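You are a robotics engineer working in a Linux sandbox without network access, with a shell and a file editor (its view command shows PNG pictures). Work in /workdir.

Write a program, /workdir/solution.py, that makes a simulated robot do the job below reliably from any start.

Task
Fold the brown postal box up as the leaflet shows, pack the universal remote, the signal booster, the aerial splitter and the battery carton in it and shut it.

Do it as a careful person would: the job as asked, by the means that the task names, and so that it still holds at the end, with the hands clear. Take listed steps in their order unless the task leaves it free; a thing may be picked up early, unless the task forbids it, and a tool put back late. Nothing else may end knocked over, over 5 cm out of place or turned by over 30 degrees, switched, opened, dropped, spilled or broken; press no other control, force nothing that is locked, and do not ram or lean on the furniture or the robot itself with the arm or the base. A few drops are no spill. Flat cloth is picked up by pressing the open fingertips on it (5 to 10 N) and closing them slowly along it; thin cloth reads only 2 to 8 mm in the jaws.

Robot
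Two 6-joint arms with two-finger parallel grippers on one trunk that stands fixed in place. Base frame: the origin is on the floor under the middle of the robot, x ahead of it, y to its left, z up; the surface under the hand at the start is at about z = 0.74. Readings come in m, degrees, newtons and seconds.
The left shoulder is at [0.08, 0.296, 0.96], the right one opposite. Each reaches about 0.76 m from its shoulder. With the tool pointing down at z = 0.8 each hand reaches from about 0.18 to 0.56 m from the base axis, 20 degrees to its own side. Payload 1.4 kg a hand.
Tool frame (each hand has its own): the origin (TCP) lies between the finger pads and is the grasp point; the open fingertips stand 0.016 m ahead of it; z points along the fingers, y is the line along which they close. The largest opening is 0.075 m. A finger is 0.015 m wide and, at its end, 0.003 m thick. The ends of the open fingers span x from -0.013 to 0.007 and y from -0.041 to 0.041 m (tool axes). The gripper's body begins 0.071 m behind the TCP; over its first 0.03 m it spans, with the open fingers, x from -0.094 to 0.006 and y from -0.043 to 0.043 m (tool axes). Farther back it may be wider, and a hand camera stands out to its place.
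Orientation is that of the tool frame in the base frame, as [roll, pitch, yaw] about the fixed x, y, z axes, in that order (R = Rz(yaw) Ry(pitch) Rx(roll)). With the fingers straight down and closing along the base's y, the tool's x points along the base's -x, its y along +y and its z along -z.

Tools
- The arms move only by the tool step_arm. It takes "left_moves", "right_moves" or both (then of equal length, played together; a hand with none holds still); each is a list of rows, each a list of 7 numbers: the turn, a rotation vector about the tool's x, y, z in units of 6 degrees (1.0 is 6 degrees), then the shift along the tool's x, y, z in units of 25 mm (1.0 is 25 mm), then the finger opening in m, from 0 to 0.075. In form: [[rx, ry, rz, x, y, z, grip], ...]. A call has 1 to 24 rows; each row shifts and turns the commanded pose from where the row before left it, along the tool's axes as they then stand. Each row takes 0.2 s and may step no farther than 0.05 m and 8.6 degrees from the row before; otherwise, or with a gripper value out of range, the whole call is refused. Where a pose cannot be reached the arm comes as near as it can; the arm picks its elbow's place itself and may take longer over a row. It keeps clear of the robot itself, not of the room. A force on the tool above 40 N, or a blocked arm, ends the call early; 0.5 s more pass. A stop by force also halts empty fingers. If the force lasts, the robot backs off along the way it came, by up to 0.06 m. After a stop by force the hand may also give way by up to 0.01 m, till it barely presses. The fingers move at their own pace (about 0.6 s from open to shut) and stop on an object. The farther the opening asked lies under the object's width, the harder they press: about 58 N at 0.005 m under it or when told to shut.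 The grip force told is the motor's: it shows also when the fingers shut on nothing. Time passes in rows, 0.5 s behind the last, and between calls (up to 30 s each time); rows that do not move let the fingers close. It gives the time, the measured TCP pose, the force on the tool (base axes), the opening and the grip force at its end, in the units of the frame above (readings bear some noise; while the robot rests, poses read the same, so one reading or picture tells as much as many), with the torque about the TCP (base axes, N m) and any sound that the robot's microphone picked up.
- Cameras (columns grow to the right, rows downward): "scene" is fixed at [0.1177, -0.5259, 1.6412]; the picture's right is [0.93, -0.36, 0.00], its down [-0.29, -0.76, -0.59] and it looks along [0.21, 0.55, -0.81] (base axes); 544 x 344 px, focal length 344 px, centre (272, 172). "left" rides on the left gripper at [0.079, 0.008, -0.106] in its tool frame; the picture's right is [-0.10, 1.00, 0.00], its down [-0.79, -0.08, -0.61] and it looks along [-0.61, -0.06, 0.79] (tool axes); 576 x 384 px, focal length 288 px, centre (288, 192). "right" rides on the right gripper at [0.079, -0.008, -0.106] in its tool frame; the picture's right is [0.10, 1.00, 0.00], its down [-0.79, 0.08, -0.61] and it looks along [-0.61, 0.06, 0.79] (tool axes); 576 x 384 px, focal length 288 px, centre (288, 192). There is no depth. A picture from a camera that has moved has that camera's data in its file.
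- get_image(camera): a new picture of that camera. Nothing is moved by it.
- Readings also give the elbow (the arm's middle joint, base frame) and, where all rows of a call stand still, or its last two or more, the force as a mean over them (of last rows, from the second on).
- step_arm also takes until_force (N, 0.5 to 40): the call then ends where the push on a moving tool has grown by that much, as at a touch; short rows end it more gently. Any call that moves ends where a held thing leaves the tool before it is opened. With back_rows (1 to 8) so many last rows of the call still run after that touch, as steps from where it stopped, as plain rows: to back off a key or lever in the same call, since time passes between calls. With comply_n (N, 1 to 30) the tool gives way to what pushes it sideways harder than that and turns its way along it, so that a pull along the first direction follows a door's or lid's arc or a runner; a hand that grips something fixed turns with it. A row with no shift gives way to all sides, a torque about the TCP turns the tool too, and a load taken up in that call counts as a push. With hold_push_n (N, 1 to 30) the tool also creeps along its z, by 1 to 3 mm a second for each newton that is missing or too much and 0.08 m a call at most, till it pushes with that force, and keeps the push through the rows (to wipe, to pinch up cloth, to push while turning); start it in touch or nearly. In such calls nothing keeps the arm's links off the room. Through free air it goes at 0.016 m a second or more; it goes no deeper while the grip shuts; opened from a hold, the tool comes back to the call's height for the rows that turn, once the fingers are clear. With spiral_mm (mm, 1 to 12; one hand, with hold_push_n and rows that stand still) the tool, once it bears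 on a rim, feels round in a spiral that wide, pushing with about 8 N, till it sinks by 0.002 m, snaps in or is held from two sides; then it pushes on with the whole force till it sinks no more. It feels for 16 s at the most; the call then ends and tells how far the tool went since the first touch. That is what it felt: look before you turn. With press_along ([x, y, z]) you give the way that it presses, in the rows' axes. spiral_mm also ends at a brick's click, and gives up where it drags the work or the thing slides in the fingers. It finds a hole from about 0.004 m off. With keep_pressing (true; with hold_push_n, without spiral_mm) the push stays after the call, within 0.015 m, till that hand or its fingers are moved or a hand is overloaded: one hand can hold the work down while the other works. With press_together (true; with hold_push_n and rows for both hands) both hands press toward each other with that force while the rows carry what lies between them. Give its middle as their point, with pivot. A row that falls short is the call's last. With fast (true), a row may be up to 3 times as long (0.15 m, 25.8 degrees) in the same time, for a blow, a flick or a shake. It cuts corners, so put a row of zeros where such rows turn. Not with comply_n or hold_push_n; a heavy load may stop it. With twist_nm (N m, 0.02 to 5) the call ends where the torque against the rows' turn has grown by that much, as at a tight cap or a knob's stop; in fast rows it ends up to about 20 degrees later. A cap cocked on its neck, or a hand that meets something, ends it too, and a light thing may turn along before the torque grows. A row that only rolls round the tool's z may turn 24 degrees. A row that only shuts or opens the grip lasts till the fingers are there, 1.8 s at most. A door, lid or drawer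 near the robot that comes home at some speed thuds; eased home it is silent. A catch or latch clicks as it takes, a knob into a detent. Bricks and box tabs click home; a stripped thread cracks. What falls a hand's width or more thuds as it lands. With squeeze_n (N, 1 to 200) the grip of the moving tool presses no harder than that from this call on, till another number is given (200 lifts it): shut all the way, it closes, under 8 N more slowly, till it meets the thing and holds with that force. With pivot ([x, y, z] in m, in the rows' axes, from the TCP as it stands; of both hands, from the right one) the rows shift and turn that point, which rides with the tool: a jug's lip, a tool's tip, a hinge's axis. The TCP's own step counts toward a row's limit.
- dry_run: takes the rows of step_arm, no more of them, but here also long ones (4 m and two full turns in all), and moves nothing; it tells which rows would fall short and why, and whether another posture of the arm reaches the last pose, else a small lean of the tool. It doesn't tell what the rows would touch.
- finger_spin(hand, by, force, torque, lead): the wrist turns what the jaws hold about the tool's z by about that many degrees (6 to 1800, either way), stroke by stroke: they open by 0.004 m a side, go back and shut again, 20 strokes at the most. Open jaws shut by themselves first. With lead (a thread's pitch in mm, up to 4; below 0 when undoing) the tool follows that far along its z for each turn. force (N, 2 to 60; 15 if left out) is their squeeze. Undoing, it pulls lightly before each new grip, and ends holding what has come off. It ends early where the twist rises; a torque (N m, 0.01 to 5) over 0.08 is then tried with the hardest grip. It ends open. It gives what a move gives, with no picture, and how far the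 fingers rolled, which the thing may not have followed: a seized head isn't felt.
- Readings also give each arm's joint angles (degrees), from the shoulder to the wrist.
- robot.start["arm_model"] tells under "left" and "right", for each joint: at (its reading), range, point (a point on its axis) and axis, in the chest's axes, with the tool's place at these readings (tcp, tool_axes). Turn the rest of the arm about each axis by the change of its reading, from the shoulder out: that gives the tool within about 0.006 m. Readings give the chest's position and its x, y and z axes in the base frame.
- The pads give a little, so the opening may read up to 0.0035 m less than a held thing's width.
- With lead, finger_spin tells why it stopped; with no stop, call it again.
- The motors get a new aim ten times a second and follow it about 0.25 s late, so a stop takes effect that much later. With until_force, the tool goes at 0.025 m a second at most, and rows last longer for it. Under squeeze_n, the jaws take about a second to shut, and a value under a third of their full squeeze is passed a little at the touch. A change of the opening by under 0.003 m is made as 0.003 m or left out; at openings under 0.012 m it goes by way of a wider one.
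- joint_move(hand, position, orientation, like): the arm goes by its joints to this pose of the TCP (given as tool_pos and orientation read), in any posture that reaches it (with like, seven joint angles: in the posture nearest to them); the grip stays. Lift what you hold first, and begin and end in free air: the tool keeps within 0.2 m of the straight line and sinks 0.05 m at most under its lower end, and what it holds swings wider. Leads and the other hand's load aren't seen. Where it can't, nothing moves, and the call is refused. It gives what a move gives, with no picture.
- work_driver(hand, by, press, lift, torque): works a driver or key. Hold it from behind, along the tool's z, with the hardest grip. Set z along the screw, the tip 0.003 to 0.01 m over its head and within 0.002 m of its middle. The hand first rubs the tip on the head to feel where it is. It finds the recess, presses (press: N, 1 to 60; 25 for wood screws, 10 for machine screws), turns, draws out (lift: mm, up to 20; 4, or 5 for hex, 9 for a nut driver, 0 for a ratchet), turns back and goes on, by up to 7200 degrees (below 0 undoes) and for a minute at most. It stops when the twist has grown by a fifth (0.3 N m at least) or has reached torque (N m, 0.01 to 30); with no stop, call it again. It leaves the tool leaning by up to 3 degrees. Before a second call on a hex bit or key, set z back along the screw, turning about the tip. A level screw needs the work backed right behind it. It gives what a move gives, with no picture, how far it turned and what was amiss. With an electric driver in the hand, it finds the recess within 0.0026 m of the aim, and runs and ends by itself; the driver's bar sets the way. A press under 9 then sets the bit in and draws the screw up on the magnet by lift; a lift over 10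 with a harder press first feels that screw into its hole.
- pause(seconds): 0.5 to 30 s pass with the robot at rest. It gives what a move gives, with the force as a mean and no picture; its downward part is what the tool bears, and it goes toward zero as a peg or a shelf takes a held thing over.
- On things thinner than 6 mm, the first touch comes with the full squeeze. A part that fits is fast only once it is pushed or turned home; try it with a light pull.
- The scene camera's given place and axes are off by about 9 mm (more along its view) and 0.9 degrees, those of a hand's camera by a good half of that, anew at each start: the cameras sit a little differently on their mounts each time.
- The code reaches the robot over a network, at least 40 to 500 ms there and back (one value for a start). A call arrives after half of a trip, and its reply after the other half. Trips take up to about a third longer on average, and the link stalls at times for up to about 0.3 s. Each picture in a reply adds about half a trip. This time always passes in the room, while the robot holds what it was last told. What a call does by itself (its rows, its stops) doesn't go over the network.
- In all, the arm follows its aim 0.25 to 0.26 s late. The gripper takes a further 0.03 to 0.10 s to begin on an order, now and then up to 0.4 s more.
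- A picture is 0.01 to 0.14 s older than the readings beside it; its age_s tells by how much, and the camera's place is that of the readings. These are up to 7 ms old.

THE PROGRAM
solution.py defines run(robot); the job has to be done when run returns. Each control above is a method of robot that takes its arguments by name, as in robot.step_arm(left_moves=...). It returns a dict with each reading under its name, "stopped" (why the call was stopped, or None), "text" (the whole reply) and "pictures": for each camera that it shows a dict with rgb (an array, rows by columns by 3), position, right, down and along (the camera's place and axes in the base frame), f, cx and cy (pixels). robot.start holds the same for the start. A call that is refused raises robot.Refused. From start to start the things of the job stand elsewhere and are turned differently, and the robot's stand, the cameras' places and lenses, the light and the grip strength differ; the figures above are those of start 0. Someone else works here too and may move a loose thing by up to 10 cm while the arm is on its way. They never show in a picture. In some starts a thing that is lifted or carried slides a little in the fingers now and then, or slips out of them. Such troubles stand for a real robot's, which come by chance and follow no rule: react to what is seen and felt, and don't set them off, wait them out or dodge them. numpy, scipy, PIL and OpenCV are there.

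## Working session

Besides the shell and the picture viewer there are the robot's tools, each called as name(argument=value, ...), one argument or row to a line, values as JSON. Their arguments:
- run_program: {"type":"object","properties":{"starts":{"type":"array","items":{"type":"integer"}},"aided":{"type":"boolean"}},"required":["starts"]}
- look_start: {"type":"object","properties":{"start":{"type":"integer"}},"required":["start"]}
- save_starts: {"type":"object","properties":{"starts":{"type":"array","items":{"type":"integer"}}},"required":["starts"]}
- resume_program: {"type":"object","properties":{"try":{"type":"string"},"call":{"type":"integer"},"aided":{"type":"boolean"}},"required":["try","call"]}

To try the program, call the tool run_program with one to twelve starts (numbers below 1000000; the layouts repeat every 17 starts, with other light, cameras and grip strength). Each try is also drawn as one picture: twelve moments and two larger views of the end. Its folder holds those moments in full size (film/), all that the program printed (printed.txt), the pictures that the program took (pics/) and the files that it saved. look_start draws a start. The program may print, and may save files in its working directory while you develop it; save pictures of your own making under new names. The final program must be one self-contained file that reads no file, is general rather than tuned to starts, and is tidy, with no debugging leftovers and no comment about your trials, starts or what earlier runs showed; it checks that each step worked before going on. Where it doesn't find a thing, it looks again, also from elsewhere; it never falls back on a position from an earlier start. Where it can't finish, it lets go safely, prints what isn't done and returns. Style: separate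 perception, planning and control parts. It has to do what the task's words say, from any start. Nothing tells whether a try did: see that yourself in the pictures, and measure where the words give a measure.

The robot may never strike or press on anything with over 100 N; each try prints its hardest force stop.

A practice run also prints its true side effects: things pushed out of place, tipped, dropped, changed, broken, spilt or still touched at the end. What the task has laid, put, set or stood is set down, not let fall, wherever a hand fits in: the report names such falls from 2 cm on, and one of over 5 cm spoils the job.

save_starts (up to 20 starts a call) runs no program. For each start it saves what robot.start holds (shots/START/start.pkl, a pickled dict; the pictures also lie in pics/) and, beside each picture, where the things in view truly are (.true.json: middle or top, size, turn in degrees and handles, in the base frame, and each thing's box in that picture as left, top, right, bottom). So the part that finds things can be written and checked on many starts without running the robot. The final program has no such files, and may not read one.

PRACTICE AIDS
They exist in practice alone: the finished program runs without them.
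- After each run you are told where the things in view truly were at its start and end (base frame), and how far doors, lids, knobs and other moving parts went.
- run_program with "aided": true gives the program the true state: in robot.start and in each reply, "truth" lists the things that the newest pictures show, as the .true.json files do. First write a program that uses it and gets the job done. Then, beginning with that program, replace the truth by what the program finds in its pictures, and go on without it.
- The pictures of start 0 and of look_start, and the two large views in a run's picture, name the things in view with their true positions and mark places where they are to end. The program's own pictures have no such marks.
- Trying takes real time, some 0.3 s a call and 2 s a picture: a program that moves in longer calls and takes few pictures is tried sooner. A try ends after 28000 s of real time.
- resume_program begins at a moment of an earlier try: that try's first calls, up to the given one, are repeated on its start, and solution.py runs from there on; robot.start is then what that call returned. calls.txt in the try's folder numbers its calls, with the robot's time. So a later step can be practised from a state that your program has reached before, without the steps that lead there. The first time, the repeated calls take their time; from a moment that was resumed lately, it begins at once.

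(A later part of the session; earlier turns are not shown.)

```bash
cd /workdir; ls; wc -l src/*.py
```

```text
backup
build.py
dev
pics
runs
shots
solution.py
src
start0
tmp
  224 src/control.py
  508 src/folding.py
   96 src/geometry.py
  170 src/handling.py
   93 src/job.py
  146 src/models.py
  443 src/perception.py
  260 src/planning.py
  145 src/surveying.py
 2085 total
```

```bash
cd /workdir; cat src/folding.py
```

```text
from handling import *

# ======================================================================================================================
# Steps: folding the box
# ======================================================================================================================


class Hold:
    """A shut hand that presses the box down at a spot while the other one works."""

    def __init__(self, w, arm, spot, tilt=32, push=20):
        self.w, self.arm, self.spot, self.push = w, arm, spot, push
        self.R = tool(EX, EY if arm is w.front_hand else -EY, tilt)

    def at(self, height, push=0.0):
        return self.w.aim(self.spot + vec(z=height), self.R, grip=0, force=vec(z=-push))

    def __enter__(self):
        self.w.travel({self.arm: self.at(75)})
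        self.w.move({self.arm: self.at(12)})
        self.w.move({self.arm: [self.at(3), self.at(3, self.push)]}, step=0.006)
        return self

    def __exit__(self, trouble, *_):
        if trouble is None:
            self.w.move({self.arm: [self.at(3), self.at(12)]}, step=0.01)
            self.w.move({self.arm: [self.at(70), Aim(shifted(self.at(100).T, -0.04 * self.at(0).T[:3, 2] * [1, 1, 0]))]})


def slide_box(w, goal, push=10):
    """Slides the box over the table under one fingertip of each hand."""
    spots = {w.front_hand: (vec(22, -32, 3), tool(EX, EY, 25)), w.lid_hand: (vec(20, 190, 3), tool(EX, -EY, 20))}
    if w.packed:
        spots = {w.front_hand: (vec(20, 105, 3), tool(EX, EY, 22)), w.lid_hand: (vec(20, 245, 3), tool(EX, -EY, 22))}

    def aims(frame, height=0, force=0.0, ahead=None):
        result = {}
        for arm, (spot, R) in spots.items():
            place = apply(frame, (spot + vec(z=height)) * MM)
            drag = 0 if ahead is None else 0.6 * unit(apply(ahead, spot * MM) - place + 1e-9)
            result[arm] = w.aim(apply(inv(w.box), place) / MM, w.box[:3, :3].T @ goal[:3, :3] @ R, grip=0)
            result[arm].force = force * (drag - EZ)
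        return result

    def through(*stages):
        return {arm: [stage[arm] for stage in stages] for arm in spots}

    w.rise(*spots)
    w.travel(aims(w.box, 75), rest=2)
    w.look(w.lid_hand)
    start, (distance, angle) = w.box, gap(w.box, goal)
    shares = np.linspace(0, 1, int(max(distance / 0.012, angle / 3)) + 2)[1:]
    w.move(aims(start, 9))
    w.move(through(aims(start), aims(start, force=push)), step=0.006)
    w.move(through(*[aims(blend(start, goal, t), 0, push, blend(start, goal, t + 0.01)) for t in shares]), step=0.015, rest=2)
    w.move(through(aims(goal, force=push), aims(goal), aims(goal, 9)), step=0.01)
    w.move(aims(goal, 140), rest=2)
    w.box = goal
    try:
        w.look(w.lid_hand, slide=(0.01, 2.5))
    except Trouble:
        find_box_again(w)


def bring_box(w, goal):
    """Slides the box to a place. The fingertips slip on it, so they are led a little beyond."""
    middle, lost = vec(20, 80) * MM, vec()
    for slid in range(6):
        distance, angle = gap(w.box, goal)
        if max(distance / 0.016, angle / 5) < (1.8 if w.packed else 0.75 if slid else 1):
            return
        centre, way = apply(goal, middle), unit(apply(goal, middle) - apply(w.box, middle) + 1e-9)
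        turn = rot(EZ, np.clip(0.45 * wrap(heading(goal[:, 1]) - heading(w.box[:, 1])), -10, 10))
        target = pose(centre - turn @ centre + way * np.clip(0.55 * lost @ way, 0, 0.012), turn) @ goal
        slide_box(w, target)
        lost = apply(target, middle) - apply(w.box, middle)
    if gap(w.box, goal)[0] > 0.03 or gap(w.box, goal)[1] > 8:
        raise Trouble('the box does not slide to its place')


def lift_edge(w, arm, name, edge, inward, along, top=24, push=29):
    """Gives a flat panel a first bend: one finger pins the card down while the other pinches its edge and rolls it up."""
    def at(roll, opening, grip, force, z=3, inset=72):
        R = tool(along, -inward, roll)
        return w.aim(edge + inward * inset + vec(z=z), R, pad(R, -inward, (opening + 3) * MM), grip * MM, vec(z=-force))

    rows = [(-3.4, 73, 72), (-2.8, 71, 69), (-2.2, 70, 66), (-1.6, 70, 63), (-1, 70, 60), (0, 70, 57), (2, 70, 0), (5, 69, 0)]
    rows += [(roll, 69 - roll ** 2 / 150, 0) for roll in np.linspace(5, top, int(top / 4.5))[1:]]
    for dip in (0.8, 2.0, 3.0, 4.0):      # a finger that has ridden over the edge is set lower
        w.travel({arm: at(-3, 75, 75, 0, 75, 74)})
        for z in (16, 10):
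            w.move({arm: at(-3, 75, 75, 0, z, 74)}, rest=2)
            w.look(arm)
        w.move({arm: [at(-3, 75, 75, 0, inset=74), at(-4 - dip, 75, 75, push, inset=74)]}, step=0.004)
        w.move({arm: [at(roll - dip * (1 - roll / top), opening, grip, push) for roll, opening, grip in rows]}, squeeze_n=15)
        slipped = arm.opening < 0.05
        w.move({arm: [at(top, 70, 75, push / 2, 3, 70), at(top, 75, 75, 0, 3, 70), at(top - 5, 75, 75, 0, 12, 68),
                      at(20, 75, 75, 0, 22, 70), at(28, 75, 75, 0, 20, 100)]}, rest=2, squeeze_n=200)
        w.expect({name: 0}, 5)
        w.look(arm, [{name: angle} for angle in (0, 12, 26)], slide=(0.008, 2.0) if slipped else (0.002, 0.7))
        if w.folds[name] > (9 if slipped else 6):
            return
    raise Trouble(f'the edge of the {name} does not come up')


class Panel:
    """A side, a wing or the flap: a panel that is raised by a finger's pad and bent well past its angle."""

    def __init__(self, w, name, arm, hinge, inward, depth, along):
        self.w, self.name, self.arm, self.hinge, self.inward, self.depth, self.along = w, name, arm, hinge, inward, depth, along
        self.R = tool(along, inward, 8) if name == 'flap' else tool(along, 8 * inward - 15 * along, 17)
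        self.point = pad(self.R, inward)

    def start(self):
        """The first bend, unless the panel has it already."""
        edge = self.hinge - self.inward * self.depth - self.along * (0 if self.name == 'flap' else 7)
        if self.w.folds[self.name] <= 6:
            lift_edge(self.w, self.arm, self.name, edge, self.inward, self.along)
        else:
            self.w.travel({self.arm: self.beside(self.w.folds[self.name], -60, 9)})

    def beside(self, angle, overlap, back=0.0, push=0.0):
        """The pad on the panel's edge, its end reaching `overlap` below it."""
        c, s = cos_sin(angle)
        place = self.hinge - self.inward * (self.depth * c + 1.5 * s + back) + vec(z=1.5 + max(self.depth * s - overlap, 0.5))
        return self.w.aim(place, self.R, self.point, OPEN, self.inward * push)

    def on(self, angle, push=0.0, back=0.0):
        """The finger on the panel's outer face."""
        spot = (self.hinge - self.inward * (self.depth - 11))[:2]
        place, normal = against(self.name, {**self.w.folds, self.name: angle}, spot, self.R, self.point)
        return self.w.aim(place - back * normal, self.R, self.point, OPEN, normal * push)

    def ready(self):
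        if self.w.folds[self.name] < 45:
            self.w.move({self.arm: self.beside(self.w.folds[self.name], -15, 9)})

    def bend(self, angle, push, rest):
        """Raises the panel, bends it to that angle for `rest` rows and lets it spring back."""
        w, arm, start = self.w, self.arm, self.w.folds[self.name]
        if start < 70:
            w.move({arm: [self.beside(start, -15, 9), self.beside(start, 0, 9)]}, rest=2)
            w.look(arm)
            start = w.folds[self.name]
            overlap = min(14, self.depth * cos_sin(start)[1] - 1)
            w.move({arm: self.beside(start, overlap + 2, 7)}, rest=2)
            way = [self.beside(start, overlap + 2, 2), self.beside(start, overlap, 0, 4)]
            way += [self.beside(a, np.interp(a, [start, start + 40], [overlap, 14]), 0, 4) for a in np.arange(start + 7, 80, 9)]
        else:
            w.move({arm: self.beside(start - 10, -20, 10)})
            way = [self.beside(start - 10, 14, 10)]
        way += [self.on(a, np.interp(a, [90, 135, max(angle, 136)], [4, 6, push])) for a in np.linspace(90, angle, 8)]
        w.move({arm: way}, step=0.012, rest=rest)
        w.move({arm: [self.on(a, 0, 3) for a in np.arange(angle - 10, 85, -15)] + [self.on(78, 0, 8)]}, step=0.015)

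    def measure(self, expected):
        """The panel's angle, from where its top edge stands out against the table."""
        w = self.w
        w.move({self.arm: [self.beside(78, -45, 8),
                           w.aim(self.hinge + self.inward * 45 + self.along * 10 + vec(z=100), tool(self.along))]}, rest=2)
        w.expect({self.name: expected}, 8)
        w.look(self.arm, [{self.name: angle} for angle in (expected, 60, 30, 8)], slide=(0.002, 0.7))
        return w.folds[self.name]


def raise_side(w, s):
    side = Panel(w, named('side', s), w.front_hand, vec(s * 101.5, -25), vec(-s), 49.3, -EY)
    w.travel({w.lid_hand: w.aim(vec(20, 150, 110), tool(EX, -EY, 32), grip=0)})
    side.start()
    side.ready()
    with Hold(w, w.lid_hand, vec(10, 55)):
        for angle, push, rest in ((156, 20, 14), (160, 25, 20), (163, 28, 24)):
            side.bend(angle, push, rest)
            w.expect({named('front ear', s): -33, named('back ear', s): -33}, 8)
            if side.measure(87) > 82:
                return
    raise Trouble(f'the {side.name} does not stay up')


def ear_name(s, end):
    return named('front ear' if end < 0 else 'back ear', s)


def fold_ear(w, s, end, top=160):
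    """Sweeps an ear round into the box with the outer finger's pad; the inner finger passes wide of its end."""
    name, side = ear_name(s, end), named('side', s)
    arm, spot = (w.front_hand, vec(20, 60)) if end < 0 else (w.lid_hand, vec(22, -32))

    def at(angle, up=0.0, push=0.0):
        lean = np.interp(angle, [50, 150], [5, -14]) + np.interp(angle, [30, 70, 110, 150], [0, 1, 1, 0]) * (90 - w.folds[side])
        R = rot(EY, s * lean) @ tool(end * EY, -end * EY, 38)
        opening = np.interp(angle, [-30, 10], [0.065, 0.042])
        point = pad(R, vec(-s), opening)
        touch = (s * 116, end * np.interp(angle, [10, 60, 110, 150], [122, 117, 117, 121]))
        place, normal = against(name, {**w.folds, name: angle}, touch, R, point)
        return w.aim(place + vec(z=up), R, point, opening, normal * push)

    def measure():
        w.travel({arm: at(95, 70)}, rest=2)
        shot = w.look(arm, [{name: angle} for angle in (88, 45, 10, -33)])
        w.expect({name: find_fold(shot, inv(w.box) @ shot.camera, w.folds, name, np.arange(-44, 125, 3))}, 3)

    def sweep():
        first = max(w.folds[name] - 25, -55)
        angles = np.r_[np.arange(first + 15, 100, 14), np.linspace(100, top, 6)]
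        w.travel({arm: at(first, 60)}, rest=2)
        w.look(arm)
        w.move({arm: [at(first)] + [at(a, push=np.interp(a, [-40, 0, 160], [0, 1.5, 3])) for a in angles]}, step=0.015, rest=3)
        w.move({arm: [at(top - back, up) for back, up in ((15, 5), (35, 12), (55, 25), (65, 70))]}, step=0.02)
        w.expect({side: w.folds[side] - 4, name: 10}, 5)

    w.rise(arm)
    w.travel({arm: w.aim(vec(0, end * 170, 120), tool(end * EY, -end * EY, 20))})
    with Hold(w, w.other(arm), spot):
        if w.folds[name] > 0:
            measure()
        for _ in range(3):
            if w.folds[name] <= 72:
                sweep()
                measure()
        w.rise(arm)
    if w.folds[name] <= 72:
        raise Trouble(f'the {name} does not stay in')


def square_side(w, arm, s):
    """Nudges a side, which the ears have drawn outward, upright again."""
    R = tool(EY, -EY, 30)

    def at(x, z, push=0.0):
        return w.aim(vec(s * x, 25, z), R, pad(R, vec(-s), 0.04), 0.04, vec(-s * push))

    w.move({arm: [at(122, 85), at(122, 33)]})
    w.move({arm: [at(108, 33), at(101, 33, 3)]}, step=0.008, rest=3)
    w.move({arm: [at(118, 33), at(118, 85)]})
    w.expect({named('side', s): 88}, 4)


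def square_sides(w):
    arm = w.lid_hand
    view = w.aim(vec(0, 90, 170), tool(EY), grip=OPEN)
    w.travel({arm: view})
    with Hold(w, w.front_hand, vec(22, -30)):
        todo = (1, -1)
        for _ in range(3):
            for s in todo:
                square_side(w, arm, s)
            w.travel({arm: view}, rest=2)
            w.look(arm)
            todo = [s for s in (1, -1) if w.folds[named('side', s)] < 84]
            if not todo:
                return
    raise Trouble('the sides lean outward')


FRONT_STATES = [dict(front=front, rim=rim, inner=inner) for front, rim, inner in (
    (0, 0, 0), (0, 5, 9), (25, 8, 12), (45, 15, 20), (50, 40, 15), (52, 51, 64), (70, 60, 80), (89, 90, 89))]


def at_front(w, y, z, tilt, opening, force=(0, 0, 0), grip=None):
    """The front hand with the end of its inner finger at y, z."""
    R = tool(EX, EY, tilt)
    return w.aim(vec(12, y, z), R, pad(R, -EY, opening * MM), opening * MM if grip is None else grip, force)


def scoop_front(w, arm, opening):
    """Gets a fingertip under the front wall's free end and raises the wall, opening the jaws. Returns the way back."""
    def rising(angle, back=0.0, up=0.0, push=0.0):
        T = panel_poses({**w.folds, 'front': angle})['inner']
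        _, y, z = apply(T, vec(0, -162 + 4 * (opening > 0), -6) * MM) / MM
        tilt, wide = np.interp(angle, [30, 90], [35, 44 if opening else 22]), np.interp(angle, [45, 88], [0, opening])
        return at_front(w, y - back, max(z, 2) + up, tilt, wide, T[:3, 2] * push)

    start = max(w.folds['front'] - 10, 0)
    w.move({arm: [rising(start, 42, 50), rising(start, 38, 6)]}, rest=2)
    w.look(arm)
    w.move({arm: [rising(start, 33), rising(start, 13)] + [rising(a, push=2.5) for a in np.linspace(start + 10, 88, 9)]},
           step=0.015, rest=1)
    return [rising(70), rising(50), rising(32, 10), rising(32, 15, 60)]


def crease_rim(w, arm):
    """Takes the inner wall and the rim between the pads and turns them together, so that the rim's own crease gives."""
    def at(rim, back=0.0, grip=0.0):
        poses = panel_poses({**w.folds, 'front': 47, 'rim': rim})
        return w.aim(apply(poses['rim'], vec(12, -132.5 - back, 1.5) * MM) / MM, tool(EX, EY, 43 - rim), grip=grip,
                     force=-poses['front'][:3, 2] * np.interp(rim, [10, 40], [0, 3]))

    w.move({arm: at(10, 72, 0.05)}, rest=2)
    w.expect({'front': 41, 'rim': w.folds['rim'] + 2, 'inner': w.folds['inner'] + 3}, 4)
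    w.look(arm)
    w.move({arm: [at(10, 10, 0.05), at(10, 0, 0.03), at(10, 0, 0.016)]}, step=0.015, rest=1)
    w.move({arm: at(10)}, rest=3)
    w.move({arm: [at(rim) for rim in np.linspace(16, 64, 9)]}, rest=3)
    w.move({arm: [at(45), at(30), at(30, 0, 0.04)]}, rest=2)
    w.move({arm: at(30, 75, 0.04)})
    w.expect({'front': 40, 'rim': 28, 'inner': 9}, 5)


def roll_front(w, arm):
    """Raises the front wall and, with the outer finger against it, rolls its upper part over the ears."""
    def rolling(angle, outer):
        (c, s), off = cos_sin(angle), np.interp(angle, [0, 90], [5, 1.5])
        y, z = -79 + 29 * s - off * c, 53 + 29 * c + off * s
        span = y - outer, z - 37
        return at_front(w, y, z, heading(span), np.hypot(*span), vec(0, c, -s) * 5 + vec(y=2))

    if w.folds['rim'] < 20:
        w.move({arm: scoop_front(w, arm, 0)})
        crease_rim(w, arm)
    scoop_front(w, arm, 56)
    rows = ((30, -108), (45, -96), (60, -88), (75, -86), (86, -86))
    w.move({arm: [rolling(*row) for row in rows if row[0] > w.folds['rim'] + w.folds['inner'] - 5]}, step=0.006, rest=1)


def right_front(w, arm):
    """Pushes a front wall that is rolled over, but has sprung outward, upright between the open fingers."""
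    def at(angle, up=0.0, push=0.0):
        (c, s), (across, rise) = cos_sin(angle), 75 * np.array(cos_sin(36))
        return at_front(w, -81.7 - 34 * c - 3 * s + across, 34 * s + rise + up, 36, 75, vec(y=push))

    start = max(w.folds['front'] - 22, 15)
    w.move({arm: [at(start, 50), at(start)]}, rest=2)
    w.move({arm: [at(a, 0, 4) for a in np.linspace(start + 15, 90, 6)] + [at_front(w, -46, 66, 32, 47, (0, 2, -2))]}, step=0.01, rest=1)


def tuck_front(w, arm):
    """Folds the inner wall down between the fingers."""
    at = partial(at_front, w)
    w.move({arm: [at(-46, 50, 22, 44, (0, 0, -5)), at(-46, 40, 16, 40, (0, 0, -5))]}, step=0.004, rest=1)
    if arm.force[2] > 18:
        raise Trouble('the inner wall does not fold down')
    w.move({arm: [at(-46, 25, 8, 38, (0, 0, -4)), at(-47, 10, 0, 36, (0, 0, -2))]}, step=0.005, rest=2)
    w.move({arm: [at(-55, 10, 0, 28), at(-61, 10, 0, 22)]}, step=0.003, rest=2)


def lock_front(w, arm):
    """Clamps the double wall, strokes the tabs down into their slots and presses them home from above."""
    def around(z, opening, push=0.0, grip=None):
        return at_front(w, wall + opening / 2, z, 0, opening, (0, 0, -push), grip)

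    def on_top(z, push=0.0):
        return w.aim(vec(12, wall + 4, z), tool(unit(EX + EY)), grip=0, force=vec(z=-push))

    wall = -78.3
    for squeeze, push in ((14, 20), (18, 24), (22, 26)):
        w.move({arm: around(11, 9.8, grip=0)}, step=0.003, rest=5)
        if not 0.005 < arm.opening < 0.012:
            raise Trouble('the double wall is not between the fingers')
        wall = apply(inv(w.box), apply(arm.pose(), TIP))[1] / MM
        let_go(w, arm, 0.017)
        w.move({arm: around(18, 17)}, rest=1)
        w.move({arm: around(18, 9.8, grip=0)}, rest=7, squeeze_n=squeeze)
        w.move({arm: around(9, 9.8, push, grip=0)}, step=0.003, rest=3)
        w.move({arm: around(11, 9.8, grip=0)}, rest=1)
        let_go(w, arm, 0.022 if w.clicks >= 2 else 0.017)
        if w.clicks >= 2:
            break
    w.move({arm: around(72, 22)}, step=0.015, rest=2)
    w.move({arm: on_top(68)}, rest=2)
    w.move({arm: [on_top(54), on_top(52, 12), on_top(52, 25)]}, step=0.004, rest=3)
    w.move({arm: [on_top(54), on_top(72)]}, rest=1)
    w.rise(arm)


def front_is_locked(w):
    return w.clicks >= 2 and w.folds['front'] > 80 and w.folds['rim'] + w.folds['inner'] > 165


def fold_front(w):
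    arm = w.front_hand
    if front_is_locked(w):
        return
    w.clicks = 0
    w.travel({w.lid_hand: w.aim(vec(20, 150, 110), tool(EX, -EY, 32), grip=0)})
    if w.folds['front'] + w.folds['rim'] + w.folds['inner'] <= 6:
        lift_edge(w, arm, 'inner', vec(18, -185.3), EY, EX, top=33)
    w.travel({arm: at_front(w, -190, 45 + 90 * cos_sin(w.folds['front'])[1], 30, 0)})
    with Hold(w, w.lid_hand, vec(20, 15)):
        (roll_front if w.folds['rim'] + w.folds['inner'] < 80 else right_front)(w, arm)
        tuck_front(w, arm)
        lock_front(w, arm)
    w.expect(dict.fromkeys(('side+', 'side-', 'front ear+', 'front ear-'), 89), 2)
    w.expect(FRONT_STATES[-1], 3)
    stand_by(w, w.lid_hand)
    look_over(w, arm, -20, FRONT_STATES[-4:])
    if not front_is_locked(w):
        raise Trouble('the tabs of the front wall are not home')


def fold_lid_panel(w, panel, attempts, expected, least):
    w.travel({w.front_hand: w.aim(vec(15, 60, 130), tool(EX, EY, 32), grip=0)})
    panel.start()
    panel.ready()
    with Hold(w, w.front_hand, vec(15, 150)):
        for attempt in attempts:
            panel.bend(*attempt)
            if panel.measure(expected) > least:
                return
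    raise Trouble(f'the {panel.name} does not stay up')


def fold_wing(w, s):
    wing = Panel(w, named('wing', s), w.lid_hand, vec(s * 96.8, 238), vec(-s), 41.6, EY)
    fold_lid_panel(w, wing, ((165, 11, 10), (168, 14, 18), (172, 18, 24)), 95, 91)


def fold_flap(w):
    """The flap is left short of square: it then presses on the front wall from inside and keeps the lid shut."""
    flap = Panel(w, 'flap', w.lid_hand, vec(15, 283.5), -EY, 41.5, EX)
    fold_lid_panel(w, flap, ((128, 6, 6), (134, 6, 8), (142, 7, 10)), 68, 60)


# ======================================================================================================================
# Steps: shutting the lid
# ======================================================================================================================

LID_STATES = [dict(back=back, lid=lid, flap=flap) for back, lid, flap in (
    (88, 92, 88), (86, 84, 80), (80, 65, 68), (65, 50, 68), (50, 40, 68), (32, 18, 66), (13, 7, 66), (0, 0, 66))]


def swing_lid(w, arm):
    """Swings the lid up by a wing and back, which leaves it far enough off the table for a finger to get under it."""
    def at(angle, grip, up=0):
        back = np.interp(angle, [0, 20, 50, 90], [0, 13, 32, 54])
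        wing = panel_poses({**w.folds, 'back': back, 'lid': angle - back})['wing+']
        return w.aim(apply(wing, vec(116, 228, 1.5) * MM) / MM + vec(z=up), tool(EY, -EY, 34 - angle), grip=grip)

    w.travel({arm: at(0, 0.04, 50)}, rest=2)
    w.look(arm)
    w.move({arm: [at(0, 0.04), at(0, 0)]}, rest=4)
    w.move({arm: [at(a, 0) for a in np.linspace(6, 52, 8)]}, step=0.025, rest=3)
    w.move({arm: [at(a, 0) for a in np.linspace(52, 20, 5)] + [at(20, 0.04)]}, step=0.025, rest=3)
    w.move({arm: at(20, 0.04, 90)}, rest=1)
    w.expect({'back': 13, 'lid': 7}, 4)
    w.expect({'wing+': w.folds['wing+'] - 3}, 4)


def sweep_lid(w, arm):
    """Gets under the lid and sweeps it over: the back wall comes upright and the lid hangs over the box."""
    R = tool(EX, -EY, 45)

    def under(back, lid, spot):
        place, normal = against('lid', {**w.folds, 'back': back, 'lid': lid}, (0, spot), R, TIP)
        return w.aim(place, R, grip=0, force=normal)

    rows = [(13, 7, 262), (22, 13, 262), (32, 18, 262), (43, 24, 260), (56, 28, 255), (68, 28, 235), (78, 30, 215),
            (85, 37, 212), (88, 47, 212), (88, 58, 212)]
    way = [under(*row) for row in rows if row[0] + row[1] > min(w.folds['back'] + w.folds['lid'] - 35, 90)]
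    w.travel({arm: w.aim(vec(0, 318, 140), R, grip=0)}, rest=1)
    if len(way) == len(rows):
        way = [w.aim(vec(0, 312, 40), R), w.aim(vec(0, 305, 7), R), w.aim(vec(0, 275, 6), R)] + way
    w.move({arm: way}, step=0.025, rest=1)
    w.expect({'back': 89}, 2)
    w.expect({'lid': 55}, 5)


def astride(w, lid, flap, lever=28, push=(0, 0), up=0.0):
    """One finger's end on the lid and the other's on the flap, for these fold angles."""
    poses = panel_poses({**w.folds, 'back': 88.5, 'lid': lid, 'flap': flap})
    upper, lower = (apply(poses[name], vec(0, y) * MM) / MM + vec(z=up) for name, y in (('lid', 263.5), ('flap', 283.5 + lever)))
    span = upper - lower
    return w.aim(upper - span / 2, tool(EX, EY, heading(span[1:])), grip=np.linalg.norm(span) * MM, force=(0, push[0], -push[1]))


def shut_lid(w):
    front, back = w.front_hand, w.lid_hand
    stand_by(w, back)
    rim = Hold(w, front, vec(0, -79.5, 49), tilt=42, push=14)
    w.travel({front: rim.at(50)}, rest=2)
    w.look(front)
    rim.__enter__()
    if w.folds['back'] + w.folds['lid'] < 16:
        swing_lid(w, back)
    sweep_lid(w, back)

    upright = tool(EX, EY, 25)
    w.move({front: [rim.at(3), w.aim(rim.spot + vec(0, -15, 12), rim.R), w.aim(vec(0, -125, 100), upright),
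                    w.aim(vec(0, -110, 165), upright, grip=0.05)]}, step=0.025, rest=2)
    w.look(front)
    w.move({front: [astride(w, 55, 60, 38, up=25)] + [astride(w, lid, 60, 33, (0, 1)) for lid in (56, 61, 66)]}, step=0.01, rest=2)
    w.expect({'lid': 66}, 4)

    def behind(y, z, push=0.0):
        return w.aim(vec(0, y, z), tool(EX, -EY, 22), force=vec(z=-push))

    w.move({back: [Aim(shifted(back.pose(), w.box[:3, :3] @ vec(0, 0.08, 0.02))), behind(135, 70), behind(116, 22)]}, rest=2)
    w.look(back)
    w.move({back: [behind(95, 7), behind(80, 5), behind(80, 0), behind(80, 0, 20)]}, step=0.008, rest=1)

    w.move({front: [astride(w, 66, flap, 28, (push, 1)) for flap, push in ((68, 0), (78, 1), (88, 2.5), (98, 4), (108, 5), (120, 6))]},
           step=0.006, rest=3)
    w.move({front: [astride(w, *row) for row in ((70, 120, 28, (6, 1.5)), (74, 118, 27, (6, 1.5)), (78, 116, 25, (6, 2)),
                                                 (80.5, 112, 21, (6, 3)), (83, 106, 16, (6, 4)))]}, step=0.008, rest=2)
    w.move({front: [astride(w, *row) for row in ((83.5, 75, 18, (2, 4)), (84, 45, 26, (0, 4)), (85, 20, 36, (0, 4)))]},
           step=0.008, rest=2)
    w.move({front: [astride(w, lid, 20, 38, (0, 4)) for lid in (88, 92)]}, step=0.006, rest=4)
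    w.move({front: [astride(w, 92, 20, 38, up=up) for up in (5, 30, 90)]}, step=0.015)
    w.move({back: [behind(80, 0), behind(100, 12), behind(150, 110)]}, step=0.02)
    check_lid(w)


def check_lid(w):
    stand_by(w, *w.arms.values())
    w.expect(LID_STATES[0], 6)
    look_over(w, w.lid_hand, 40, LID_STATES)
    if w.folds['back'] < 80 or w.folds['back'] + w.folds['lid'] < 175:
        raise Trouble('the lid does not stay shut')
```

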